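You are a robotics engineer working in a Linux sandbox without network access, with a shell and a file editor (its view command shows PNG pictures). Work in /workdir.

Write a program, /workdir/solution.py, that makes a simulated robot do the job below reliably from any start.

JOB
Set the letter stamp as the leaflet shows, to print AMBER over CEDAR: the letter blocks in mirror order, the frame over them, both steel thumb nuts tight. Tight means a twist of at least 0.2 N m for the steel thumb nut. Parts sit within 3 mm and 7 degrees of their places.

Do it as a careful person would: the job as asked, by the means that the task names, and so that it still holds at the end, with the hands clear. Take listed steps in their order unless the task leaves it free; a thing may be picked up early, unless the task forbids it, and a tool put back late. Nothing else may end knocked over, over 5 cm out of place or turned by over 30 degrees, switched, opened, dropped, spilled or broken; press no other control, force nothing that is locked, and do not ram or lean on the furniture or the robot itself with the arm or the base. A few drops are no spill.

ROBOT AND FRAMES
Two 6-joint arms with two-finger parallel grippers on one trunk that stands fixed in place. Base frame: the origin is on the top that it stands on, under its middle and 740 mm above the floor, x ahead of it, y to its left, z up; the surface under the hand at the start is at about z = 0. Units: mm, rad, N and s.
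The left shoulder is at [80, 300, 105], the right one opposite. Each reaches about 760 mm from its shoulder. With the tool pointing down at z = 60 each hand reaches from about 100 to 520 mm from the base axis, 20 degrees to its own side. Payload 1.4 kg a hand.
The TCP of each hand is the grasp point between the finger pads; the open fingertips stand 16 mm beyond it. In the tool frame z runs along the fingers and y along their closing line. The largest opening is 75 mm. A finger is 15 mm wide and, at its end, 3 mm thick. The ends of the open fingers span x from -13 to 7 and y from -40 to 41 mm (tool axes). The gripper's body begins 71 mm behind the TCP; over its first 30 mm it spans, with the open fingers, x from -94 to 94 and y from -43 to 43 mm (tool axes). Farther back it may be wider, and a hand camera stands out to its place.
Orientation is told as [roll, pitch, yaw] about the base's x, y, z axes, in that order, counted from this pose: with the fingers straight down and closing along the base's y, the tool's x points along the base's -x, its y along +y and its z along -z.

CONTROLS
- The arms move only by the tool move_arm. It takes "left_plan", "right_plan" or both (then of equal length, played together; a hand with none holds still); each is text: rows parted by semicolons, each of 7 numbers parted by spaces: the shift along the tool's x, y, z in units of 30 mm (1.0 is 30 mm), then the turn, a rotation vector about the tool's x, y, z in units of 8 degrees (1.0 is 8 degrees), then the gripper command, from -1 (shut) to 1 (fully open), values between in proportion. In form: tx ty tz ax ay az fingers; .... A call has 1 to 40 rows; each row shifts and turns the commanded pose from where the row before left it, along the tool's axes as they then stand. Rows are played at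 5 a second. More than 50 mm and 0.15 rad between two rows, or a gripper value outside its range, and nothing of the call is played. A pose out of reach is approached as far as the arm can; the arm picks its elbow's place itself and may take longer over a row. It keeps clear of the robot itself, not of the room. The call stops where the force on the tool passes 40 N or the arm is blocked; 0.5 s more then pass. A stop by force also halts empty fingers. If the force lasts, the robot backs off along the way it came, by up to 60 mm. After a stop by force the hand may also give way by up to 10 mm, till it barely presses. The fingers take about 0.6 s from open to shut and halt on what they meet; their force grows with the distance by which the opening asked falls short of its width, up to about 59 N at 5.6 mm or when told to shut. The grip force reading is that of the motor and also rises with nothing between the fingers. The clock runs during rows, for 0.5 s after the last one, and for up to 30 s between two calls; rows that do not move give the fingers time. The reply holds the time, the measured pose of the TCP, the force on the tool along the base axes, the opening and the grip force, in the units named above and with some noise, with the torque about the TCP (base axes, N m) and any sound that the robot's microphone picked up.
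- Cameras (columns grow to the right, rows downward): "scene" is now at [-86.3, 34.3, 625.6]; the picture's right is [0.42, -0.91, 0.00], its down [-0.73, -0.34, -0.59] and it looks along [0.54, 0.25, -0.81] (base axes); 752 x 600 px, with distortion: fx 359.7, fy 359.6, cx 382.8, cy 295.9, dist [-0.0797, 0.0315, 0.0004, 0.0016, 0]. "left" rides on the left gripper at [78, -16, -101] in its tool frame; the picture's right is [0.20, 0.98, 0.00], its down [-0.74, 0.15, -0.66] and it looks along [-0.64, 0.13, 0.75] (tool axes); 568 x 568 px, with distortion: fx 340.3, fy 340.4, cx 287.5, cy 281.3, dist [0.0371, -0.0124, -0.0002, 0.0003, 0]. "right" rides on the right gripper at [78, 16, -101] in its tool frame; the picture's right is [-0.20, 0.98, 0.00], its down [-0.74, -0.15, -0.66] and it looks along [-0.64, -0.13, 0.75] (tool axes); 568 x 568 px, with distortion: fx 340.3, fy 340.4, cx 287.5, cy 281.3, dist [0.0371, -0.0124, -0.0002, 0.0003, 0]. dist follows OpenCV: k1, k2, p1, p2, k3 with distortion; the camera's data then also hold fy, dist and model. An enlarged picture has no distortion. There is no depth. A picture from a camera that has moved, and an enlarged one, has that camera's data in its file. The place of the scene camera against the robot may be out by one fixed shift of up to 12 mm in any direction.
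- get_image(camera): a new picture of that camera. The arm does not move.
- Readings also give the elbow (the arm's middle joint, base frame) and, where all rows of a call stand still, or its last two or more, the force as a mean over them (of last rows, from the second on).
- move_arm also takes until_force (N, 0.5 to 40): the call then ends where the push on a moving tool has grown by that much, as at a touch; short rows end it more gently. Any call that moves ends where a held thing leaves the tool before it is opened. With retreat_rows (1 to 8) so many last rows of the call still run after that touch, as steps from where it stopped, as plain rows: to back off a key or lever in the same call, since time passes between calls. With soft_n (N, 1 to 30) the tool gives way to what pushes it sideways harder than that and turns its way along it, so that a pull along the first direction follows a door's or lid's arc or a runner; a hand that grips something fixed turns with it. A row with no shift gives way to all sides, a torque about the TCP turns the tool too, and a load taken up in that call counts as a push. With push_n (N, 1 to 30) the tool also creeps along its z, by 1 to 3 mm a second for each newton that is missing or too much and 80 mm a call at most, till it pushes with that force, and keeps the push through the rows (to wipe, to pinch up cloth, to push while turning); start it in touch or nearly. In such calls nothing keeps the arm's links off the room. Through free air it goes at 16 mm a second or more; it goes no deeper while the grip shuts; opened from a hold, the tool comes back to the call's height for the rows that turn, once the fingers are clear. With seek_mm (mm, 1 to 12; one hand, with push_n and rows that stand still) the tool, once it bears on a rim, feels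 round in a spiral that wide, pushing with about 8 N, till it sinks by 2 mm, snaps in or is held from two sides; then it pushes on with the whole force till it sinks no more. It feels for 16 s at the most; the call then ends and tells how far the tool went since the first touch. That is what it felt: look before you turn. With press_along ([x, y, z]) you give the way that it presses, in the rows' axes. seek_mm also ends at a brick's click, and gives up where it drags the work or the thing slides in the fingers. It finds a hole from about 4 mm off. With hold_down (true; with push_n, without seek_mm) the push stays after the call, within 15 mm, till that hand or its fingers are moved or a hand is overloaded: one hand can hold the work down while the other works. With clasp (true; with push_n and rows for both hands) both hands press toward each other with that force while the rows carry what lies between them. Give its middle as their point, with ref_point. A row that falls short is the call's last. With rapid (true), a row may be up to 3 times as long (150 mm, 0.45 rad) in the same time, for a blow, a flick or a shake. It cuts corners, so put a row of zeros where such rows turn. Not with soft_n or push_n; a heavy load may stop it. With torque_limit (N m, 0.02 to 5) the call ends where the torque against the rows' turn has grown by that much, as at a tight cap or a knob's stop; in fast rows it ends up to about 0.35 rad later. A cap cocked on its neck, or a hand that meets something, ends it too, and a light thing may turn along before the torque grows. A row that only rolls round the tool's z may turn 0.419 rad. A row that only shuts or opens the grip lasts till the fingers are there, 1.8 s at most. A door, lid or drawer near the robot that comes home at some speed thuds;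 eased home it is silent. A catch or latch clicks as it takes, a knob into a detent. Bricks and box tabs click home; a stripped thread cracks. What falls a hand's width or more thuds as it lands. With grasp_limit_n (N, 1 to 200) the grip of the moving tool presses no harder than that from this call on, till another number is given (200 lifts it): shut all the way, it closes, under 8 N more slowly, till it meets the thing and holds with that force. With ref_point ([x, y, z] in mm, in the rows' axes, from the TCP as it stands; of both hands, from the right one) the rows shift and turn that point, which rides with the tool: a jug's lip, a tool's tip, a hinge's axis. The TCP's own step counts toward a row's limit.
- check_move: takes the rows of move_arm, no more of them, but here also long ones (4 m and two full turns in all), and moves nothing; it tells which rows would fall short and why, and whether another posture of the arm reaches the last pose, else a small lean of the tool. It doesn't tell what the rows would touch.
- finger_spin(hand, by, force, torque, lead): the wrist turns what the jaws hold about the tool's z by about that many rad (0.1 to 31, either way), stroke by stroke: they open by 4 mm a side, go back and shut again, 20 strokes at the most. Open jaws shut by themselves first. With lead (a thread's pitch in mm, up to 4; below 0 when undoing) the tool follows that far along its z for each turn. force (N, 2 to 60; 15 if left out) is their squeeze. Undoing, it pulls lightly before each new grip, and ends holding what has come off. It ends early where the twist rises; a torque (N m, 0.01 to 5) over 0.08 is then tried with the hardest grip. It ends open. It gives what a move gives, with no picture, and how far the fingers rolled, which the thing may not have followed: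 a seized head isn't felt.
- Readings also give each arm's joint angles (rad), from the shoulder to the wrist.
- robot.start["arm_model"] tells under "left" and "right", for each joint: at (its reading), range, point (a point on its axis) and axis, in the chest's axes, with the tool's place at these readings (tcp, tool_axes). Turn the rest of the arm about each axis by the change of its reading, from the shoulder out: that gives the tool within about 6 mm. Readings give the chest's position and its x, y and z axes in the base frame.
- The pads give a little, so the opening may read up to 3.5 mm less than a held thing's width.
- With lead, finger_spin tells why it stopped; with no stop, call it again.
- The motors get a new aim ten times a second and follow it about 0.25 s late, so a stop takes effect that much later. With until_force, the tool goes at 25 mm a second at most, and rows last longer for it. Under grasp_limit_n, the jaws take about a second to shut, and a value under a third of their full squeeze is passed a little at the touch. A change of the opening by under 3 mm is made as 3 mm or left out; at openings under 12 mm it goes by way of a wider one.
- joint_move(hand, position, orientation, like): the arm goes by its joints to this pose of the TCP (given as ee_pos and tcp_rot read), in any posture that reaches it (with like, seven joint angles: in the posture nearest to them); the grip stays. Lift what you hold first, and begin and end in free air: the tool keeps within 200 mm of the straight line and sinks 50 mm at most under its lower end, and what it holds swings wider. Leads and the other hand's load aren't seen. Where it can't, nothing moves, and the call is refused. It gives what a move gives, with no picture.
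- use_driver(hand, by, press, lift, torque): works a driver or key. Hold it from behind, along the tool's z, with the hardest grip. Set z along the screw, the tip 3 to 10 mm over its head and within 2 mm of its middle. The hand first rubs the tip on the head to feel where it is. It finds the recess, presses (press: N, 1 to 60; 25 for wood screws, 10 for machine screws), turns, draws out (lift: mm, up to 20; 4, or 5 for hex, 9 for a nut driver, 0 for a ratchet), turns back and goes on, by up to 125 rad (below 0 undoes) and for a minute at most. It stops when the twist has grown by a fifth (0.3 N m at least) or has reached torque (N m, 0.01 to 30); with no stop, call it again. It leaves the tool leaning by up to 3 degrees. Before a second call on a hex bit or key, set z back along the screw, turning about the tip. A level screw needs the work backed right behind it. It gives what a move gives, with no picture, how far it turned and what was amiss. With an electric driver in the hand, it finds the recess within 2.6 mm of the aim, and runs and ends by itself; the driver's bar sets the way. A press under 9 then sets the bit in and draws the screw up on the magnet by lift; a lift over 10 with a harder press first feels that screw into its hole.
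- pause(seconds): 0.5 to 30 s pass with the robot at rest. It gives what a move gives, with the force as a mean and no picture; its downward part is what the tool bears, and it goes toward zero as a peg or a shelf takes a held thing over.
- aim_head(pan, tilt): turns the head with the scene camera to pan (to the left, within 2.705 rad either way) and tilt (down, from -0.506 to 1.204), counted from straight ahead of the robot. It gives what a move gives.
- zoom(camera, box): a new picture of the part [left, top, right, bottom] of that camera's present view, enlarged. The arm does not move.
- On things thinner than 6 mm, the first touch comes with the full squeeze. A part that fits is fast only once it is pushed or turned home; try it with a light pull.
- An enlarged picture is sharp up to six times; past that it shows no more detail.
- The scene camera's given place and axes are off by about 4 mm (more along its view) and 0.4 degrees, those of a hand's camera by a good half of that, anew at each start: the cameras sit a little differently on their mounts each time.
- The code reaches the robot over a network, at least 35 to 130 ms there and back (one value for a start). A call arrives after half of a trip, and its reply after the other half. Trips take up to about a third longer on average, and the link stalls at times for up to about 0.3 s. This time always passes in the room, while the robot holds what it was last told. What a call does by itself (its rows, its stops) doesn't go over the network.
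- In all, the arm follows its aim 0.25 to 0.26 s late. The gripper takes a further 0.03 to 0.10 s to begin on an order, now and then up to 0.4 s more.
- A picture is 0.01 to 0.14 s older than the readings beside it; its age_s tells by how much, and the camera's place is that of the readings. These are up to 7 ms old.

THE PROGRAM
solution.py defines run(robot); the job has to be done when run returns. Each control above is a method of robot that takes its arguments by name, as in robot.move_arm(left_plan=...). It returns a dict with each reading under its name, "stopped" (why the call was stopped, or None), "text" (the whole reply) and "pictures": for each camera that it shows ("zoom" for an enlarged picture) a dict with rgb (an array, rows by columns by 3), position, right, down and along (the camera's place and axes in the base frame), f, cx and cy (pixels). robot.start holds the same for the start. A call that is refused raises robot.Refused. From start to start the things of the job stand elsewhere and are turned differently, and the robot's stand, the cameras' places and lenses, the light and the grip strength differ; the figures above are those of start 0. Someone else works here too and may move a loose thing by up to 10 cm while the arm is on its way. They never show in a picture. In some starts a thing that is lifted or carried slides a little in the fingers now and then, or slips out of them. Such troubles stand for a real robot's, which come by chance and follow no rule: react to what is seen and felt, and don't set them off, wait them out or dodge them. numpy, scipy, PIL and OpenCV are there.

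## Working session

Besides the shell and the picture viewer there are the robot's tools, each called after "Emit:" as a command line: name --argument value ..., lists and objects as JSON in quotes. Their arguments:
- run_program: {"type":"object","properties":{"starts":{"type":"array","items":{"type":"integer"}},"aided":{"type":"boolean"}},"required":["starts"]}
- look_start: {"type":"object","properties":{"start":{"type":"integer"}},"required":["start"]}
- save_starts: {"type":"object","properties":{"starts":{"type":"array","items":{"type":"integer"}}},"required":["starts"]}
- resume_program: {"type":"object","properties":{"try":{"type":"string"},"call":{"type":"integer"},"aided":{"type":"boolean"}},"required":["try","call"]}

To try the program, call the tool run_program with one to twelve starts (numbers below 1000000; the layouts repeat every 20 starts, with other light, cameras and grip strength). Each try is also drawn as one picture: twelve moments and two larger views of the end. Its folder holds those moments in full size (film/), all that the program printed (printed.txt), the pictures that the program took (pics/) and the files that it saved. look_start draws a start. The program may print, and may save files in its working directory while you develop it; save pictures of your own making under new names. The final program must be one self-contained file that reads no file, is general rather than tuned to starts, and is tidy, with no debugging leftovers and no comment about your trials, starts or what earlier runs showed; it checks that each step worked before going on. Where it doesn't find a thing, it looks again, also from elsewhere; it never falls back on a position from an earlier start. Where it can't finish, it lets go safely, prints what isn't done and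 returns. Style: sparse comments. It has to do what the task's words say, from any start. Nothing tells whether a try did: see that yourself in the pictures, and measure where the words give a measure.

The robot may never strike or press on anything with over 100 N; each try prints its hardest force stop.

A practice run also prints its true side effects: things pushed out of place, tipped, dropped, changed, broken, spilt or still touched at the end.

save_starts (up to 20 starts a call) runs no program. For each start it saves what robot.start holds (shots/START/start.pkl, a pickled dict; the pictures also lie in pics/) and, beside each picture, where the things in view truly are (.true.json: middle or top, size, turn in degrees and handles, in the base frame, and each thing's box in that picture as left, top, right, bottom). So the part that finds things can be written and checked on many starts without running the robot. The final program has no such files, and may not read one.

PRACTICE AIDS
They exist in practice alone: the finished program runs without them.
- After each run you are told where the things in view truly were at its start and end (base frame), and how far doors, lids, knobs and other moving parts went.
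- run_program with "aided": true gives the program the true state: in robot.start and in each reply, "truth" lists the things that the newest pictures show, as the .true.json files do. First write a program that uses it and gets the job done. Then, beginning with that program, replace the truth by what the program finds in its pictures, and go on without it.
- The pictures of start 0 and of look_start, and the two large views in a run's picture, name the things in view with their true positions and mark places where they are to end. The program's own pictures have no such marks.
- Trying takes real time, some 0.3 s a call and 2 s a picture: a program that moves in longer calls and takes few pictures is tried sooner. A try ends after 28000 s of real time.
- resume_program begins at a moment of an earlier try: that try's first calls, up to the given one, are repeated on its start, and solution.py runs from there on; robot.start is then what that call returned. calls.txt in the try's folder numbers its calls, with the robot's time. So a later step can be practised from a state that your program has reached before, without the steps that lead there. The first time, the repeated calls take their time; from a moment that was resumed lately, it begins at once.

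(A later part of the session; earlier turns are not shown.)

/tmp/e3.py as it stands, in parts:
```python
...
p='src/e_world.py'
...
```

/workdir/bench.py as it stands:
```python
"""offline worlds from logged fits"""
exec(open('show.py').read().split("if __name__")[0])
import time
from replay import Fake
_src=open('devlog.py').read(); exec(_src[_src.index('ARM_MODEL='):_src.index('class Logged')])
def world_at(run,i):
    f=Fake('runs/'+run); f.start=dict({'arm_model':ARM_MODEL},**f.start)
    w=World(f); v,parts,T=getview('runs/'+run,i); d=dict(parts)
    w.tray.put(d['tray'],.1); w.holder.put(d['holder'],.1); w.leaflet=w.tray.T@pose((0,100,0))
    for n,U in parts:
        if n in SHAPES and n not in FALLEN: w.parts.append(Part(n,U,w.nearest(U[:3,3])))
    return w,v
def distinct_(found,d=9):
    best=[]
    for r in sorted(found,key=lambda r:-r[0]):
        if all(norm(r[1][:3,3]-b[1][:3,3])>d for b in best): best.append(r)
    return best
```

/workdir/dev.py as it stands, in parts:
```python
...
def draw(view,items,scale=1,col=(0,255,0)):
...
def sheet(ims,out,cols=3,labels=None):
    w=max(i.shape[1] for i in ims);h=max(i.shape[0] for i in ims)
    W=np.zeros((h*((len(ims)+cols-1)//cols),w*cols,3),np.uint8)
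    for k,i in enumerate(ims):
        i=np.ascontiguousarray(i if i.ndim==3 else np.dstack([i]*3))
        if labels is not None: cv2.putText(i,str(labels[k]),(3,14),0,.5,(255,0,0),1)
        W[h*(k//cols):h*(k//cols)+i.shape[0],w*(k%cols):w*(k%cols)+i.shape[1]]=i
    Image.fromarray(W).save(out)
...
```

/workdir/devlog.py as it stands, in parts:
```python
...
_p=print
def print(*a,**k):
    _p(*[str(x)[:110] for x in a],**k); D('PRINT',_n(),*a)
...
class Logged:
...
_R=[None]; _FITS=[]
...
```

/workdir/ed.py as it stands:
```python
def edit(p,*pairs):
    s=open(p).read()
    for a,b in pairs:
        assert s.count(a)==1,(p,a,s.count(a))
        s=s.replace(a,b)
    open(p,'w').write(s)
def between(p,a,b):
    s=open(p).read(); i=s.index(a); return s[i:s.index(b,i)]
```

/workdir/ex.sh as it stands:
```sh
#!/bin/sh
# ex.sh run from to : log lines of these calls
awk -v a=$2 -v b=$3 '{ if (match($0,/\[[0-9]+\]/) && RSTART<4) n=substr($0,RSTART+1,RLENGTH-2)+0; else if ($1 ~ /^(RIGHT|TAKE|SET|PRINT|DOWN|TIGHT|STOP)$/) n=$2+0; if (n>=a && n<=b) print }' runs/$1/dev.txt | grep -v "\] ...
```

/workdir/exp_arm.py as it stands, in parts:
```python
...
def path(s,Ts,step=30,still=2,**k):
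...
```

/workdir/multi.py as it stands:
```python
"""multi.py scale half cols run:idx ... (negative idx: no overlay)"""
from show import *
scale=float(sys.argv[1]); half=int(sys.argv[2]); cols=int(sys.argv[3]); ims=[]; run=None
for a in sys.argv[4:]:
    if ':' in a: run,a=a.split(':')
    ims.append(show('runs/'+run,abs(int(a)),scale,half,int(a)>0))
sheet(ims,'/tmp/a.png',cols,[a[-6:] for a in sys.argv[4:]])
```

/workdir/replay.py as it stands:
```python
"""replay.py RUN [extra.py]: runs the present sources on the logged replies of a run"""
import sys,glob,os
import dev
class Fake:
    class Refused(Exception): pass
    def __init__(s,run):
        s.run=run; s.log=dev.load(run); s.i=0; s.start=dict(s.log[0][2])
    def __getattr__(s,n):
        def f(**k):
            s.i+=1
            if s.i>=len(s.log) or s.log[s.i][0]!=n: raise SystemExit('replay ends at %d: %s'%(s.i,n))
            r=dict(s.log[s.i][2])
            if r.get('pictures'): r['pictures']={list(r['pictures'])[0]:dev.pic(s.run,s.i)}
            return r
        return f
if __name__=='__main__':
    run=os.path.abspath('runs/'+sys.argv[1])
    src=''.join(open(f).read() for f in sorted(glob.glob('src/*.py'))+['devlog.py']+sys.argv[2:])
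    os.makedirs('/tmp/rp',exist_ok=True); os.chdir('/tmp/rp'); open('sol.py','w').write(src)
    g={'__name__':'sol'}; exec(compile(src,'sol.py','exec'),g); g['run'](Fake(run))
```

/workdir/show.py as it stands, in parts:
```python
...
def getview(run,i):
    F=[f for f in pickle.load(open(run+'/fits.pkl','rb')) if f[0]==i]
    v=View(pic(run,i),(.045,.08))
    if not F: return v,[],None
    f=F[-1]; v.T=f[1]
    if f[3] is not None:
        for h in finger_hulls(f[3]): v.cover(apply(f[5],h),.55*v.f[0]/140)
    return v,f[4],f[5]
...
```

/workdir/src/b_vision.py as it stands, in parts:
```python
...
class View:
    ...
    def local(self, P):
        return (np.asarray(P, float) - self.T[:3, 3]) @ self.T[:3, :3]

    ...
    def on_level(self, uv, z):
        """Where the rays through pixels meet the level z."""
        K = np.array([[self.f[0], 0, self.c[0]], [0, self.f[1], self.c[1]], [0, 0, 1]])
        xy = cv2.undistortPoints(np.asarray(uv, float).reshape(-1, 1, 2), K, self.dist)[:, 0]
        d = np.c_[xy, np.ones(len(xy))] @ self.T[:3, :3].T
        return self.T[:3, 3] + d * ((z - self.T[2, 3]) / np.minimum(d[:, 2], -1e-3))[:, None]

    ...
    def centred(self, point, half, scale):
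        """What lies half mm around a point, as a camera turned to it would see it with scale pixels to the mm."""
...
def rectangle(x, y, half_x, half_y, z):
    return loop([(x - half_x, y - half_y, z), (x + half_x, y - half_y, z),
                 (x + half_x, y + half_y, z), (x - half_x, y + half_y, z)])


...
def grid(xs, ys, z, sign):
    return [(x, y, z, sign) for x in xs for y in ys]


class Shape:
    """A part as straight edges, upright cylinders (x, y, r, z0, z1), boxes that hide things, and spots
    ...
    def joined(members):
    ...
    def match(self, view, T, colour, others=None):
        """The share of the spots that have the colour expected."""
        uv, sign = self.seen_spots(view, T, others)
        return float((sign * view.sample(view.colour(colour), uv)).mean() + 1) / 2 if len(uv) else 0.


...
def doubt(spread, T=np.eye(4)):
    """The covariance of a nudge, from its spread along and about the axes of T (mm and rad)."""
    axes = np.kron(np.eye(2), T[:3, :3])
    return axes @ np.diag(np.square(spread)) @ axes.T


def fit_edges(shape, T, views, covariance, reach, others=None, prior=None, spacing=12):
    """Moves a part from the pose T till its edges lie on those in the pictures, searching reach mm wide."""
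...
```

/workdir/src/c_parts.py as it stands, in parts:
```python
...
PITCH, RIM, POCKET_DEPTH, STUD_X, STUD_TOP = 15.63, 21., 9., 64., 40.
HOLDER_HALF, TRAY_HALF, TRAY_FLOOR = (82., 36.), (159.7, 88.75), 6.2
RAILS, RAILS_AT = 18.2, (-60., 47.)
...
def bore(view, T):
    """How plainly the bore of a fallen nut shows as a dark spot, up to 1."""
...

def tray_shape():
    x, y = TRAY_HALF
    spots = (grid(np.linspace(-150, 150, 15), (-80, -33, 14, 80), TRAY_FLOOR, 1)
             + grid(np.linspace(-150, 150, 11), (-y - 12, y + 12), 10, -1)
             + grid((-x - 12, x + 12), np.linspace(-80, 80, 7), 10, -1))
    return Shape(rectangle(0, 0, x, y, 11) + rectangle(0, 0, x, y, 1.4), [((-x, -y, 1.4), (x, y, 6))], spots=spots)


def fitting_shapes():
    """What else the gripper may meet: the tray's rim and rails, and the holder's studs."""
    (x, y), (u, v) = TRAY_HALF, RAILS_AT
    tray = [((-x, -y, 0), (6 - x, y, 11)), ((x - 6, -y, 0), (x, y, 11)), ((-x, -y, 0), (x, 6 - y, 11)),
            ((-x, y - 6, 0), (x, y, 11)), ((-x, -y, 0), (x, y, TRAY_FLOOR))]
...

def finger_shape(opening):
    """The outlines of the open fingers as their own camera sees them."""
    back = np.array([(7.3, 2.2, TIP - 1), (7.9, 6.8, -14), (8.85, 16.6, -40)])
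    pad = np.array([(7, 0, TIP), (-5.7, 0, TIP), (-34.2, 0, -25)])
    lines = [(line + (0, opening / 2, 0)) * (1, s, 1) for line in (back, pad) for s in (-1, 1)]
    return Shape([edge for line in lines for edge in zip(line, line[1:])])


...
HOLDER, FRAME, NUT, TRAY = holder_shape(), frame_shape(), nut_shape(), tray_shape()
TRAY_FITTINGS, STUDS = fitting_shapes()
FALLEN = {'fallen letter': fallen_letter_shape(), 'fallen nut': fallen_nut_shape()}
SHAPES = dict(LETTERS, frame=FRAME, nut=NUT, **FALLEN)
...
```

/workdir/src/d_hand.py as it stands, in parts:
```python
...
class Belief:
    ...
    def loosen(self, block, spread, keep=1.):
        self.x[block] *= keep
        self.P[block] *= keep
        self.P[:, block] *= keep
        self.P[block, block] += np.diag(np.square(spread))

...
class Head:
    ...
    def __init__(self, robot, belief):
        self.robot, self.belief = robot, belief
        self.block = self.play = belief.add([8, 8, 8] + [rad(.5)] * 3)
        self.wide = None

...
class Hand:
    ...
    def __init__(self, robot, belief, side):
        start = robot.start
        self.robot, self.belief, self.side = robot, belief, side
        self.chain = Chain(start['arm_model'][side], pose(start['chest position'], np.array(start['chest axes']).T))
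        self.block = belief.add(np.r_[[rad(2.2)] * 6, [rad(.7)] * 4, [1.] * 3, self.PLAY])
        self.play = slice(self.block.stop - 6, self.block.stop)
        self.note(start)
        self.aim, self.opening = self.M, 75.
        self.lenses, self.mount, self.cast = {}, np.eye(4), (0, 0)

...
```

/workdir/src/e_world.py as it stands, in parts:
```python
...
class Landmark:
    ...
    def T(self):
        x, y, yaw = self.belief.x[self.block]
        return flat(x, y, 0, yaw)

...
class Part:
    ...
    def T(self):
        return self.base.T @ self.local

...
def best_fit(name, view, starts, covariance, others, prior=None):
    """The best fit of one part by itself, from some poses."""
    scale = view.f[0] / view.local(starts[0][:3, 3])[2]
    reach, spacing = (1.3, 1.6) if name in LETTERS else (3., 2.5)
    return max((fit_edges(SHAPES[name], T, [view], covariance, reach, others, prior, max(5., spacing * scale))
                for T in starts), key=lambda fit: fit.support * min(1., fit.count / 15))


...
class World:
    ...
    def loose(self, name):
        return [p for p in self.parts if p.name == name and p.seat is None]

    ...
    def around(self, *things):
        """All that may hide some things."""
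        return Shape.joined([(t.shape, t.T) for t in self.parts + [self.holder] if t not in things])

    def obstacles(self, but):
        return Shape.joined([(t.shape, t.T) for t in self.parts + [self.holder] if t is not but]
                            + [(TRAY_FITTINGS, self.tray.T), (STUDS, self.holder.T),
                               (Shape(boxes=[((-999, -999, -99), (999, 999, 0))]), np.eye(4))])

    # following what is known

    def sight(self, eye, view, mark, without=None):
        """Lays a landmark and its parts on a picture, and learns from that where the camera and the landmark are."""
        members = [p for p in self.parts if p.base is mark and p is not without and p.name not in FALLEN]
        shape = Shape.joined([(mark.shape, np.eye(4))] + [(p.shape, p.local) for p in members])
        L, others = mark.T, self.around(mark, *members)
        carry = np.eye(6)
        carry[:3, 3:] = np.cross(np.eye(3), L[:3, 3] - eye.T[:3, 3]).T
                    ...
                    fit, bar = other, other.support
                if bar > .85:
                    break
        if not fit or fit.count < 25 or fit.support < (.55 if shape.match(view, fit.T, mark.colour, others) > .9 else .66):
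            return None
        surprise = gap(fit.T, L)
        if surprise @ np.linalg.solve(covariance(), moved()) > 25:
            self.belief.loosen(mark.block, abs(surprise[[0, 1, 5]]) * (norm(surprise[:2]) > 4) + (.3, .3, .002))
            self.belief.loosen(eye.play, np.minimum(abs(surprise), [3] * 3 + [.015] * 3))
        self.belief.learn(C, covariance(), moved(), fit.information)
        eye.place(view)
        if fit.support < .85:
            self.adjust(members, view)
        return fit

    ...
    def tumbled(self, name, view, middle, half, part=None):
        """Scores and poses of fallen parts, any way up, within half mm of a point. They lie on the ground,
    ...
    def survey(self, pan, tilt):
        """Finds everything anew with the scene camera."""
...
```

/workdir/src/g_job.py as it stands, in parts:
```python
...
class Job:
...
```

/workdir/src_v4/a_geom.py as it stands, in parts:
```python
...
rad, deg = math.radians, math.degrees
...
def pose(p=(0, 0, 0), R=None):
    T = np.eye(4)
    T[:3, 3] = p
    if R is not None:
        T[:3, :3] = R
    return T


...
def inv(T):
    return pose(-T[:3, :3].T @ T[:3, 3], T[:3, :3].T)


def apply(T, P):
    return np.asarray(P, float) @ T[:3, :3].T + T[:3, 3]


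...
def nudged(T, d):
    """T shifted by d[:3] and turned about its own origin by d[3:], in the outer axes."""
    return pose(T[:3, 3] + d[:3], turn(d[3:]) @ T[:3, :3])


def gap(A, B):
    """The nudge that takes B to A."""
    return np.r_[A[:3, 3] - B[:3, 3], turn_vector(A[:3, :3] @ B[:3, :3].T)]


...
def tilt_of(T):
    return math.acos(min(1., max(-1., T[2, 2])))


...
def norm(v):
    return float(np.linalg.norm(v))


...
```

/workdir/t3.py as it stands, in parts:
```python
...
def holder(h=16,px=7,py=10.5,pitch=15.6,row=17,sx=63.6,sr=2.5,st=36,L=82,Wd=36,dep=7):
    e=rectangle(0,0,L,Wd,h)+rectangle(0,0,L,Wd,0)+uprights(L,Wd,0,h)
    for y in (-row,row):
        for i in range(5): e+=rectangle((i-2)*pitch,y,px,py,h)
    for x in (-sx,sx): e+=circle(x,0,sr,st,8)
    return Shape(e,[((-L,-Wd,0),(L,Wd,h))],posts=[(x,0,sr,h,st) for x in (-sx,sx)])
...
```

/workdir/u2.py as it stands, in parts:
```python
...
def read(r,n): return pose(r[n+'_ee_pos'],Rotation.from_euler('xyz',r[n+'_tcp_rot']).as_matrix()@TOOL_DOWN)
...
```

```bash
cd /workdir && cat > /tmp/z14.py <<'EOF'
exec(open('bench.py').read())
rng=np.random.default_rng(0); ims=[]
for i in (17,19,96):
    w,v=world_at('033_start37',i); m=w.tray; L=m.T
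    members=[p for p in w.parts if p.base is m]
    print([(p.name,p.local[:2,3].round(1).tolist()) for p in members])
    shape=Shape.joined([(m.shape,np.eye(4))]+[(p.shape,p.local) for p in members]); others=w.around(m,*members)
    pivot=v.on_level((v.w/2,v.h/3),10)[0]
    carry=np.eye(6); carry[:3,3:]=np.cross(np.eye(3),L[:3,3]-pivot).T
    S=carry@doubt([6,6,10,.04,.04,.04])@carry.T
    res=[]
    for k in range(60):
        U=nudged(L,rng.multivariate_normal(np.zeros(6),S*.5))
        f=fit_edges(shape,U,[v],S,6,others,L); f=fit_edges(shape,f.T,[v],S,6,others,L); res.append(f)
    res.sort(key=lambda f:-f.support); f=res[0]
    print(i,[round(f.support,2) for f in res[:20]],(apply(f.T@inv(L),pivot)-pivot),gap(f.T,L)[3:]*57)
    ims.append(draw(v,[(shape,f.T,None)]))
sheet(ims,'/tmp/a.png',3)
EOF
python /tmp/z14.py
```

```text
[('P', [-11.2, -55.9]), ('L', [-95.5, -55.2]), ('K', [-137.7, -54.8]), ('T', [115.3, -57.1])]
17 [0.81, 0.81, 0.8, 0.8, 0.8, 0.8, 0.8, 0.79, 0.79, 0.79, 0.79, 0.79, 0.79, 0.79, 0.79, 0.79, 0.79, 0.79, 0.79, 0.79] [ 1.62 -2.08 -0.66] [0.46 0.99 0.47]
[('P', [-11.2, -55.9]), ('L', [-95.5, -55.2]), ('K', [-137.7, -54.8]), ('T', [115.3, -57.1])]
19 [0.81, 0.81, 0.81, 0.81, 0.8, 0.78, 0.77, 0.77, 0.76, 0.76, 0.76, 0.76, 0.76, 0.76, 0.76, 0.76, 0.76, 0.76, 0.76, 0.76] [ 0.42 -1.18 -4.98] [ 2.43 -0.53  0.06]
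[('L', [-83.8, -55.2]), ('P', [0.3, -55.2]), ('K', [-126.0, -55.1]), ('T', [126.7, -55.3])]
96 [0.94, 0.91, 0.91, 0.91, 0.9, 0.9, 0.9, 0.9, 0.9, 0.9, 0.9, 0.89, 0.89, 0.89, 0.89, 0.89, 0.89, 0.89, 0.89, 0.89] [-1.61 -3.11  5.44] [ 1.11  1.53 -0.98]
```

View /tmp/a.png

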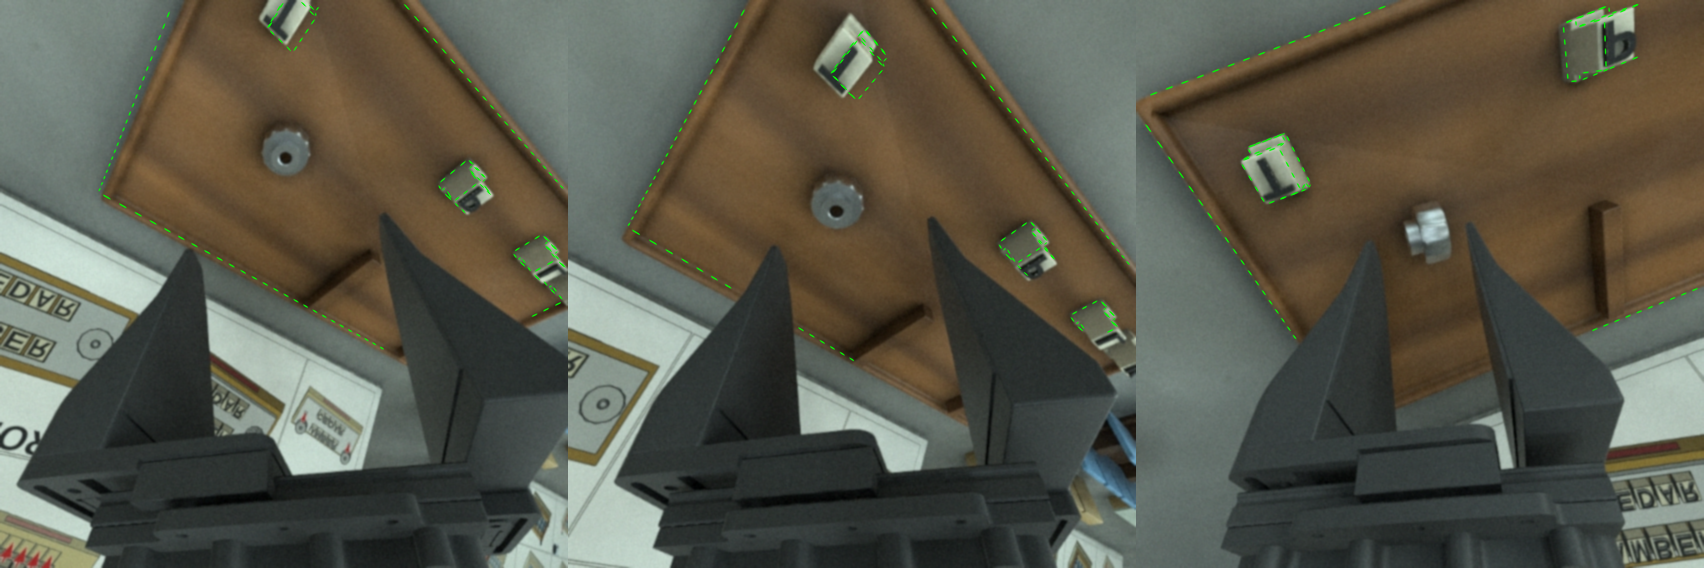

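```bash
cd /workdir && ./ex.sh 033_start37 0 14 150 | grep -v "seat"; python multi.py 1 0 2 033_start37:8 11
```

```text
fingers left True [0.94 1.43 2.06 -0. -0.01 -0.02]
fingers right True [-0.49 -0.12 0.8 -0.2 -0.03 0.12]
 [8] sight head tray [-4.96, -1.87, 0.28, 1. , -1.15, -0.62]), 0.96, 212) 0.3
 [9] sight head holder [-16.17, -6.11, 5.89, -0.49, 0.22, 0.17]), 0.88, 555) 0.5
 [9] orient False 152.15622400737743
 [10] gather REBMARADECfnPLK {'nut': 1}
 [11] gather REBMARADECfnPLKT {'nut': 1}
 [12] gather REBMARADECfnPLKT {'nut': 1}
 [12] tumbled fallen nut 0.96 [394.19, -214.3 , 11.8 ]), 178)
 survey R(170.7,-142.2,12.0,152) E(156.9,-134.9,12.0,152) B(143.0,-127.6,12.0,152) M(129.2,-120.3,12.0,152) A(115.4,-113.0,12.0,152) R(186.6,-112.1,12
 [14] sight left holder [8.16, 18.5 , -1.8 , 4.75, 1.41, 0.08]), 0.9, 309) 0.6
 [14] orient True 152.0938627117473
RIGHT 14 fallen nut right cost 63.0 w 25.4 phi -150 pick [0.5 -0.04 -0.87] put [-0.69 -0. -0.72] at [400. -210. 19.52] tilt 106
```

View /tmp/a.png

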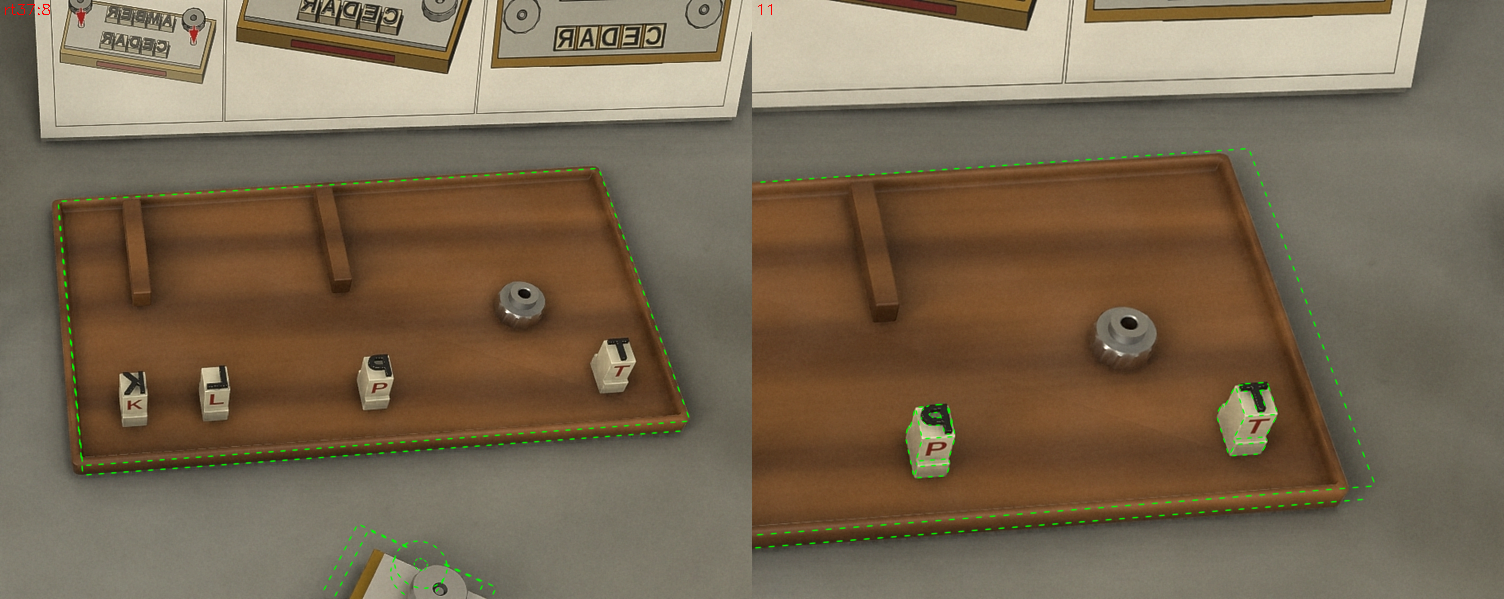

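```bash
cd /workdir && cat > /tmp/z15.py <<'EOF'
import re,os,math,numpy as np
for run in sorted(os.listdir('runs')):
    if run<'023': continue
    out=[]
    for l in open('runs/%s/dev.txt'%run):
        if not l.startswith('  survey'): continue
        d={n:[float(x) for x in v.split(',')] for n,v in re.findall(r'(\w+)\(([^)]*)\)',l)}
        if not all(k in d for k in 'KT'): continue
        x,y,_,a=d['tray']; a=math.radians(a)
        m=(np.array(d['K'][:2])+d['T'][:2])/2-(x,y); u=m[0]*math.cos(a)+m[1]*math.sin(a); v=-m[0]*math.sin(a)+m[1]*math.cos(a)
        out.append('%.0f,%.0f,%.0f'%(u,v+55.2,np.hypot(*(np.array(d['K'][:2])-d['T'][:2]))-252.6))
    print(run[4:],' '.join(out[:9]))
EOF
python /tmp/z15.py
```

```text
start20 -2,0,1
start23 1,0,1
start26 -1,0,2 -1,0,1 1,-0,-0
start27 4,0,0 -0,0,-0 -0,0,-0 -0,0,-0 -0,0,-0 -0,0,-0
start28 -0,0,-1 -0,0,-1 0,0,-0 0,0,-0
start29 -0,0,-1 -1,0,-1 -1,-0,-1 -1,-0,-1 0,-0,-1 -0,-0,-1
start30 -0,0,-0 0,0,-1 0,0,-1 -0,0,-1 -0,0,-1 -0,0,-1 -0,0,-1 -0,0,-1 0,0,-1
start31 2,-2,2 44,51,-54 35,51,-37 1,-2,2 -2,-2,1 1,-2,1 1,-2,1 -2,-2,1
start31 -0,0,-0 -0,0,-0 -0,0,-1
start32 -4,0,-0 -0,0,-0 0,0,-0 0,0,-0 -0,0,-0 0,0,-0
start33 3,0,0 0,0,-0 0,0,-0 -0,0,-0 -0,0,-0
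start34 -4,0,-0 0,-0,-1 0,0,-0
start35 -4,-0,-0 -0,0,-1 -0,0,-1
start36 -4,1,-0 0,-0,-0 0,-0,-1 0,-0,-1
start37 0,0,-1 0,0,-1 0,-0,-1 0,0,-0 0,-0,-0 0,-0,-1 0,0,-1 1,-0,-1 -0,-0,-1
start38 3,0,0 0,0,0 0,0,-0 -2,7,-1
start13 -6,0,-0 0,0,-0 0,0,-0 0,0,-0
start20 2,0,0 -0,0,-0 -0,0,-0 -3,0,-0
start28 -0,0,-1 -0,0,-1 -0,0,-0 -0,0,-0
start7 -0,0,-0 0,0,-0 0,0,-0 0,0,-0
start37 -3,-2,3 -3,0,3
start37 -8,-5,0 0,-0,-1 1,0,-0 0,0,0 0,0,-0 0,0,-0 0,0,0 0,0,-0 0,0,-0
start37 -12,-1,0 0,0,-0 1,-0,-0 -0,-0,0 0,0,-0 0,0,-0 0,-0,-0 0,0,-0 0,0,-0
```

```bash
cd /workdir && cat > /tmp/e5.py <<'EOF'
from ed import *
edit('src/e_world.py',
("""            self.belief.loosen(eye.play, np.minimum(abs(surprise), [3] * 3 + [.015] * 3))
""","""            if eye in self.hands:
                self.belief.loosen(eye.play, np.minimum(abs(surprise), [3] * 3 + [.015] * 3))
"""))
edit('src/d_hand.py',("self.block = self.play = belief.add","self.block = belief.add"))
EOF
PYTHONPATH=. python /tmp/e5.py; cat > /tmp/z16.py <<'EOF'
import sys,glob,os,time
from replay import Fake
import dev
src=''.join(open(f).read() for f in sorted(glob.glob('src/*.py'))+['devlog.py'])
runs=[os.path.abspath('runs/'+r) for r in sys.argv[1:]]
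os.makedirs('/tmp/rp',exist_ok=True); os.chdir('/tmp/rp'); exec(src)
for RUN in runs:
    f=Fake(RUN); r=_R[0]=Logged(f); job=Job(r); w=job.world; f.i=4; n0=len(open('dev.txt').read())
    try: w.survey(0,1)
    except SystemExit as e: pass
    K,T=(w.loose(k)[0].local[:2,3] for k in 'KT'); t=open('dev.txt').read()[n0:]
    _p(RUN[-11:],(K+T)/2+(0,55.2),round(norm(K-T)-252.6,1),[l.split('head ')[1].replace('array','').replace(' ','')[:62] for l in t.split('\n') if 'sight head' in l])
EOF
PYTHONPATH=. python /tmp/z16.py 024_start27 026_start32 026_start33 026_start34 027_start35 027_start36 027_start38 028_start13 028_start20 025_start31 030_start37 033_start37
```

```text
Traceback (most recent call last):
  File "/tmp/z16.py", line 2, in <module>
    from replay import Fake
  File "/workdir/replay.py", line 3, in <module>
    import dev
  File "/workdir/dev.py", line 1, in <module>
    import pickle, json, glob, os, numpy as np, cv2
ModuleNotFoundError: No module named 'cv2'
```

```bash
cd /workdir && cat > py <<'EOF'
#!/bin/sh
cd /workdir; PYTHONPATH=/workdir:$PYTHONPATH exec python "$@"
EOF
chmod +x py; ./py /tmp/z16.py 024_start27 026_start32 026_start33 026_start34 027_start35 027_start36 027_start38 028_start13 028_start20 025_start31 030_start37 033_start37
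```

```text
024_start27 [3.42 0.21] 0.2 ['tray(([2.28,4.53,-3.69,0.33,-0.58,-1.71]),0.95,196)0.2', 'holder(([-0.69,-3.01,2.49,-0.02,0.25,-0.96]),0.91,314)0.2']
026_start32 [-3.7   0.07] -0.2 ['tray(([-0.63,-4.1,-0.83,-0.28,-0.44,-0.96]),0.93,195)0.2', 'holder(([-2.67,3.58,0.7,0.06,0.26,-1.48]),0.9,381)0.2']
026_start33 [1.58 0.32] 0.9 ['tray(([-0.75,3.11,-2.13,0.08,-1.36,-1.61]),0.96,196)0.2', 'holder(([-8.05,-1.5,8.13,0.13,0.66,1.28]),0.87,404)0.3']
026_start34 [-3.97  0.01] -0.5 ['tray(([-0.32,-2.57,-2.32,-0.37,0.06,-1.64]),0.91,196)0.2', 'holder(([0.04,3.58,1.71,0.01,0.39,0.38]),0.94,342)0.2']
027_start35 [-5.03  0.32] 0.7 ['tray(([1.34,-7.2,-5.91,-0.32,-0.56,0.12]),0.95,193)0.2', 'holder(([-2.82,3.9,7.3,0.05,0.47,1.31]),0.87,406)0.3']
027_start36 [-5.48  0.19] 0.6 ['tray(([0.41,-5.08,-1.83,0.18,-1.08,-0.51]),0.91,196)0.2', 'holder(([-6.58,1.88,7.71,0.14,0.63,2.25]),0.9,402)0.3']
027_start38 [3.16 0.08] 0.2 ['tray(([-1.21,4.82,-1.19,0.,-0.74,-1.64]),0.96,196)0.2', 'holder(([-1.41,-3.26,2.48,-0.21,0.36,0.93]),0.87,411)0.2']
028_start13 [-5.46  0.22] -0.3 ['tray(([2.75,-4.82,-7.13,-0.1,-0.54,-1.27]),0.9,194)0.2', 'holder(([3.11,1.36,0.64,0.09,0.16,1.61]),0.88,404)0.4']
028_start20 [-2.03  0.24] 0.7 ['tray(([-3.42,-1.81,0.11,0.15,-1.08,-0.95]),0.96,196)0.2', 'holder(([-7.35,-0.5,6.72,0.33,0.51,2.]),0.89,423)0.3']
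025_start31 [ 1.55 -2.31] 1.8 ['tray(([1.46,1.59,-0.95,0.24,-0.17,-1.29]),0.9,196)0.2', 'holder(([-5.43,-1.97,5.81,0.12,-0.16,0.43]),0.9,403)0.4']Traceback (most recent call last):
  File "/tmp/z16.py", line 9, in <module>
    try: w.survey(0,1)
         ~~~~~~~~^^^^^
  File "<string>", line 2160, in new
  File "<string>", line 1452, in survey
  File "<string>", line 1417, in locate
Trouble: the holder is not in sight
```

```bash
cd /workdir && python multi.py 1 0 2 027_start35:8 026_start34:8
```

```text
(no output)
```

View /tmp/a.png

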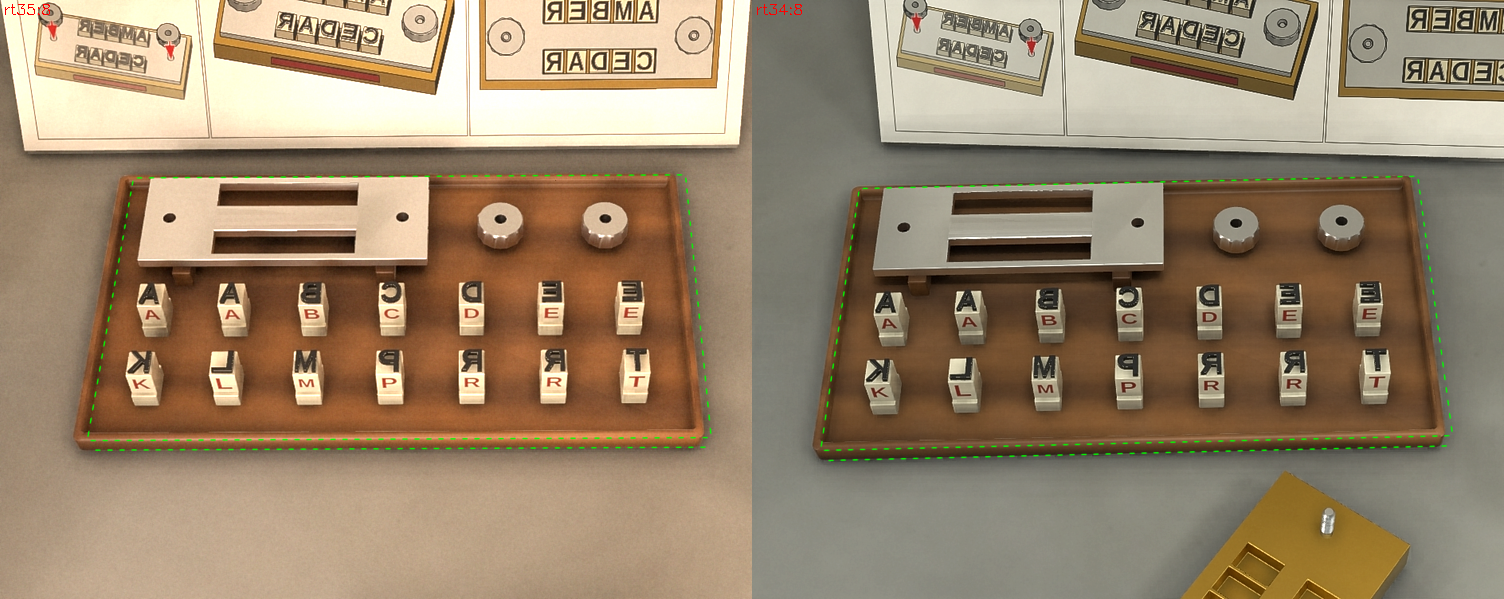

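```bash
cd /workdir && cat > /tmp/e6.py <<'EOF'
from ed import *
p='src/c_parts.py'
edit(p,(between(p,"def tray_shape():","def finger_shape"),'''def tray_shape():
    x, y = TRAY_HALF
    spots = grid(np.linspace(-140, 140, 8), (-70, -33, 14, 70), TRAY_FLOOR, 1)
    for out, z, sign in ((-2.5, 11, 1), (2.5, 0, -1), (8, 0, -1)):
        spots += grid(np.linspace(-150, 150, 9), (-y - out, y + out), z, sign)
        spots += grid((-x - out, x + out), np.linspace(-80, 80, 9), z, sign)
    boxes = [((-x, -y, 1.4), (5 - x, y, 11)), ((x - 5, -y, 1.4), (x, y, 11)), ((-x, -y, 1.4), (x, 5 - y, 11)),
             ((-x, y - 5, 1.4), (x, y, 11)), ((-x, -y, 1.4), (x, y, TRAY_FLOOR))]
    return Shape(rectangle(0, 0, x, y, 11) + rectangle(0, 0, x, y, 1.4), boxes, spots=spots)


'''),
("TRAY_FITTINGS, STUDS = fitting_shapes()\n","""RAIL_BARS = Shape(boxes=[((x - 5, -35, 0), (x + 5, 31, RAILS)) for x in (-55, 55)])
STUDS = Shape(boxes=[((x - 4, -4, 0), (x + 4, 4, STUD_TOP)) for x in (-STUD_X, STUD_X)])
TABLE = Shape(boxes=[((-999, -999, -99), (999, 999, 0))])
"""))
p='src/e_world.py'
edit(p,(between(p,"    def obstacles(","    # following what is known"),'''    def obstacles(self, but):
        fixed = [(RAIL_BARS, self.tray.T @ pose((*RAILS_AT, 0))), (STUDS, self.holder.T), (TABLE, np.eye(4))]
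        return Shape.joined(fixed + [(t.shape, t.T) for t in self.parts + [self.holder, self.tray] if t is not but])

'''))
EOF
./py /tmp/e6.py; ./py /tmp/z16.py 024_start27 026_start32 026_start33 026_start34 027_start35 027_start36 027_start38 028_start13 028_start20 025_start31 | cut -c1-110
```

```text
024_start27 [0.18 0.18] -0.4 ['tray(([1.09,1.18,-1.81,0.1,-0.43,-1.84]),0.97,196)0.2', 'holder(([0.17,-0.36,1.
026_start32 [-0.05  0.05] -0.6 ['tray(([-1.54,-0.48,0.3,-0.19,-0.28,-0.9]),0.98,195)0.1', 'holder(([-1.63,1.54
026_start33 [1.58 0.32] 0.9 ['tray(([-0.76,3.11,-2.11,0.06,-1.35,-1.62]),0.96,196)0.1', 'holder(([-8.03,-1.39,
026_start34 [0.01 0.04] -0.6 ['tray(([-0.93,1.35,-1.7,-0.3,0.13,-1.61]),0.96,196)0.1', 'holder(([0.61,1.54,1.0
027_start35 [0.16 0.34] -0.6 ['tray(([-2.67,-1.98,-0.58,0.23,0.11,0.5]),0.99,195)0.2', 'holder(([2.11,-1.48,1.
027_start36 [-1.73  0.15] 0.5 ['tray(([-0.15,-1.44,-1.11,0.29,-0.97,-0.41]),0.94,196)0.2', 'holder(([-5.73,-0.
027_start38 [0.16 0.11] -0.4 ['tray(([-3.02,1.81,1.14,-0.25,-0.55,-1.81]),0.97,196)0.1', 'holder(([0.32,-0.51,
028_start13 [0.06 0.21] -0.4 ['tray(([2.26,0.66,-6.7,-0.14,-0.5,-1.31]),0.98,194)0.1', 'holder(([3.54,-0.77,0.
028_start20 [-2.    0.23] 0.7 ['tray(([-3.44,-1.79,0.15,0.13,-1.08,-0.96]),0.96,196)0.2', 'holder(([-7.32,-0.3
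025_start31 [-2.38  0.53] 1.7 ['tray(([-0.74,-2.49,-0.15,0.54,-1.27,-1.09]),0.97,197)0.2', 'holder(([-11.32,-2
```

```bash
cd /workdir && grep -n "gather" runs/033_start37/dev.txt | awk '{printf "%s%s ",$2,$4}' | sed 's/REBMARADECfn//g' | cut -c1-900; cat > /tmp/z17.py <<'EOF'
exec(open('bench.py').read())
ims=[]
for run,e,i in (('033_start37',65,64),('033_start37',126,125),('033_start37',142,141),('033_start37',158,157),('033_start37',88,88)):
    w,_=world_at(run,e); v=getview('runs/'+run,i)[0]; middle=v.on_level((v.w/2,v.h/2),20)[0]
    import builtins
    keep=[]; old=distinct
    def distinct(found): r=old(found); keep.append(r); return r
    t=time.time(); w.tumbled('fallen nut',v,middle,95); distinct=old
    print(i,[(round(s,2),T[:3,3].round().tolist(),round(deg(tilt_of(T)))) for s,T in keep[-1][:2]],[round(s,2) for s,T in keep[0][:3]],round(time.time()-t,1))
    for s,T in keep[-1][:1]:
        c=v.centred(T[:3,3],22,8); c.rgb*=1.2; ims.append(draw(c,[(FALLEN['fallen nut'],T,None)]))
        sh=FALLEN['fallen nut']; f=best_fit('fallen nut',v,[T],doubt([.01]*3+[1e-4]*3),None); print('   ',round(f.support,2),f.count,round(sh.match(v,T,'steel'),2),bore(v,T))
sheet(ims,'/tmp/a.png',3)
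EOF
./py /tmp/z17.py
```

```text
[10]PLK [11]PLKT [12]PLKT [31]LPK [32]LPKT [33]LPKT [66]LPK [67]LPKT [68]LPKT [69]LPKT [70]LPKT [71]LPKT [82]LPK [83]LPKT [84]LPKT [127]PLK [128]PLKT [129]PLKT [130]PLKT [131]PLKT [132]PLKT [143]LKP [144]LKPT [145]LKPT [146]LKPT [147]LKPT [148]LKPT [159]LPK [160]LPKT [161]LPKT [162]LPKT [163]LPKT [164]LPKT [175]PLK [176]PLKT [177]PLKT [178]PLKT [179]PLKT [180]PLKT [191]LKP [192]LKPT [193]LKPT [194]LKPT [195]LKPT [196]LKPT [207]LPK [208]LPKT [209]LPKT [225]PLK [226]PLKT [227]PLKT [228]PLKT [229]PLKT [230]PLKT [241]LPK [242]LPKT [243]LPKT [244]LPKT [245]LPKT [246]LPKT [257]LPK [258]LPKT [259]LPKT [260]LPKT [261]LPKT [262]LPKT [273]PLK [274]PLKT [275]PLKT [276]PLKT [277]PLKT [278]PLKT 
64 [(np.float64(0.87), [341.0, -142.0, 20.0], 58), (np.float64(0.82), [336.0, -58.0, 20.0], 75)] [np.float64(0.87), np.float64(0.82), np.float64(0.76)] 7.6
    0.8 77 0.9 1.0
125 [(np.float64(0.86), [345.0, -139.0, 20.0], 105), (np.float64(0.81), [366.0, -201.0, 20.0], 92)] [np.float64(0.8), np.float64(0.78), np.float64(0.78)] 6.8
    0.85 82 0.85 0.8
141 [(np.float64(0.85), [331.0, -55.0, 18.0], 56), (np.float64(0.82), [343.0, -140.0, 20.0], 68)] [np.float64(0.82), np.float64(0.82), np.float64(0.71)] 6.9
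    0.88 68 0.75 0.8
157 [(np.float64(0.84), [344.0, -140.0, 20.0], 70), (np.float64(0.79), [368.0, -202.0, 20.0], 92)] [np.float64(0.82), np.float64(0.76), np.float64(0.75)] 6.4
    0.81 71 0.96 0.8
88 [(np.float64(0.87), [403.0, -211.0, 20.0], 71), (np.float64(0.82), [401.0, -223.0, 20.0], 68)] [np.float64(0.83), np.float64(0.76), np.float64(0.73)] 6.6
    0.81 72 1.0 0.8
```

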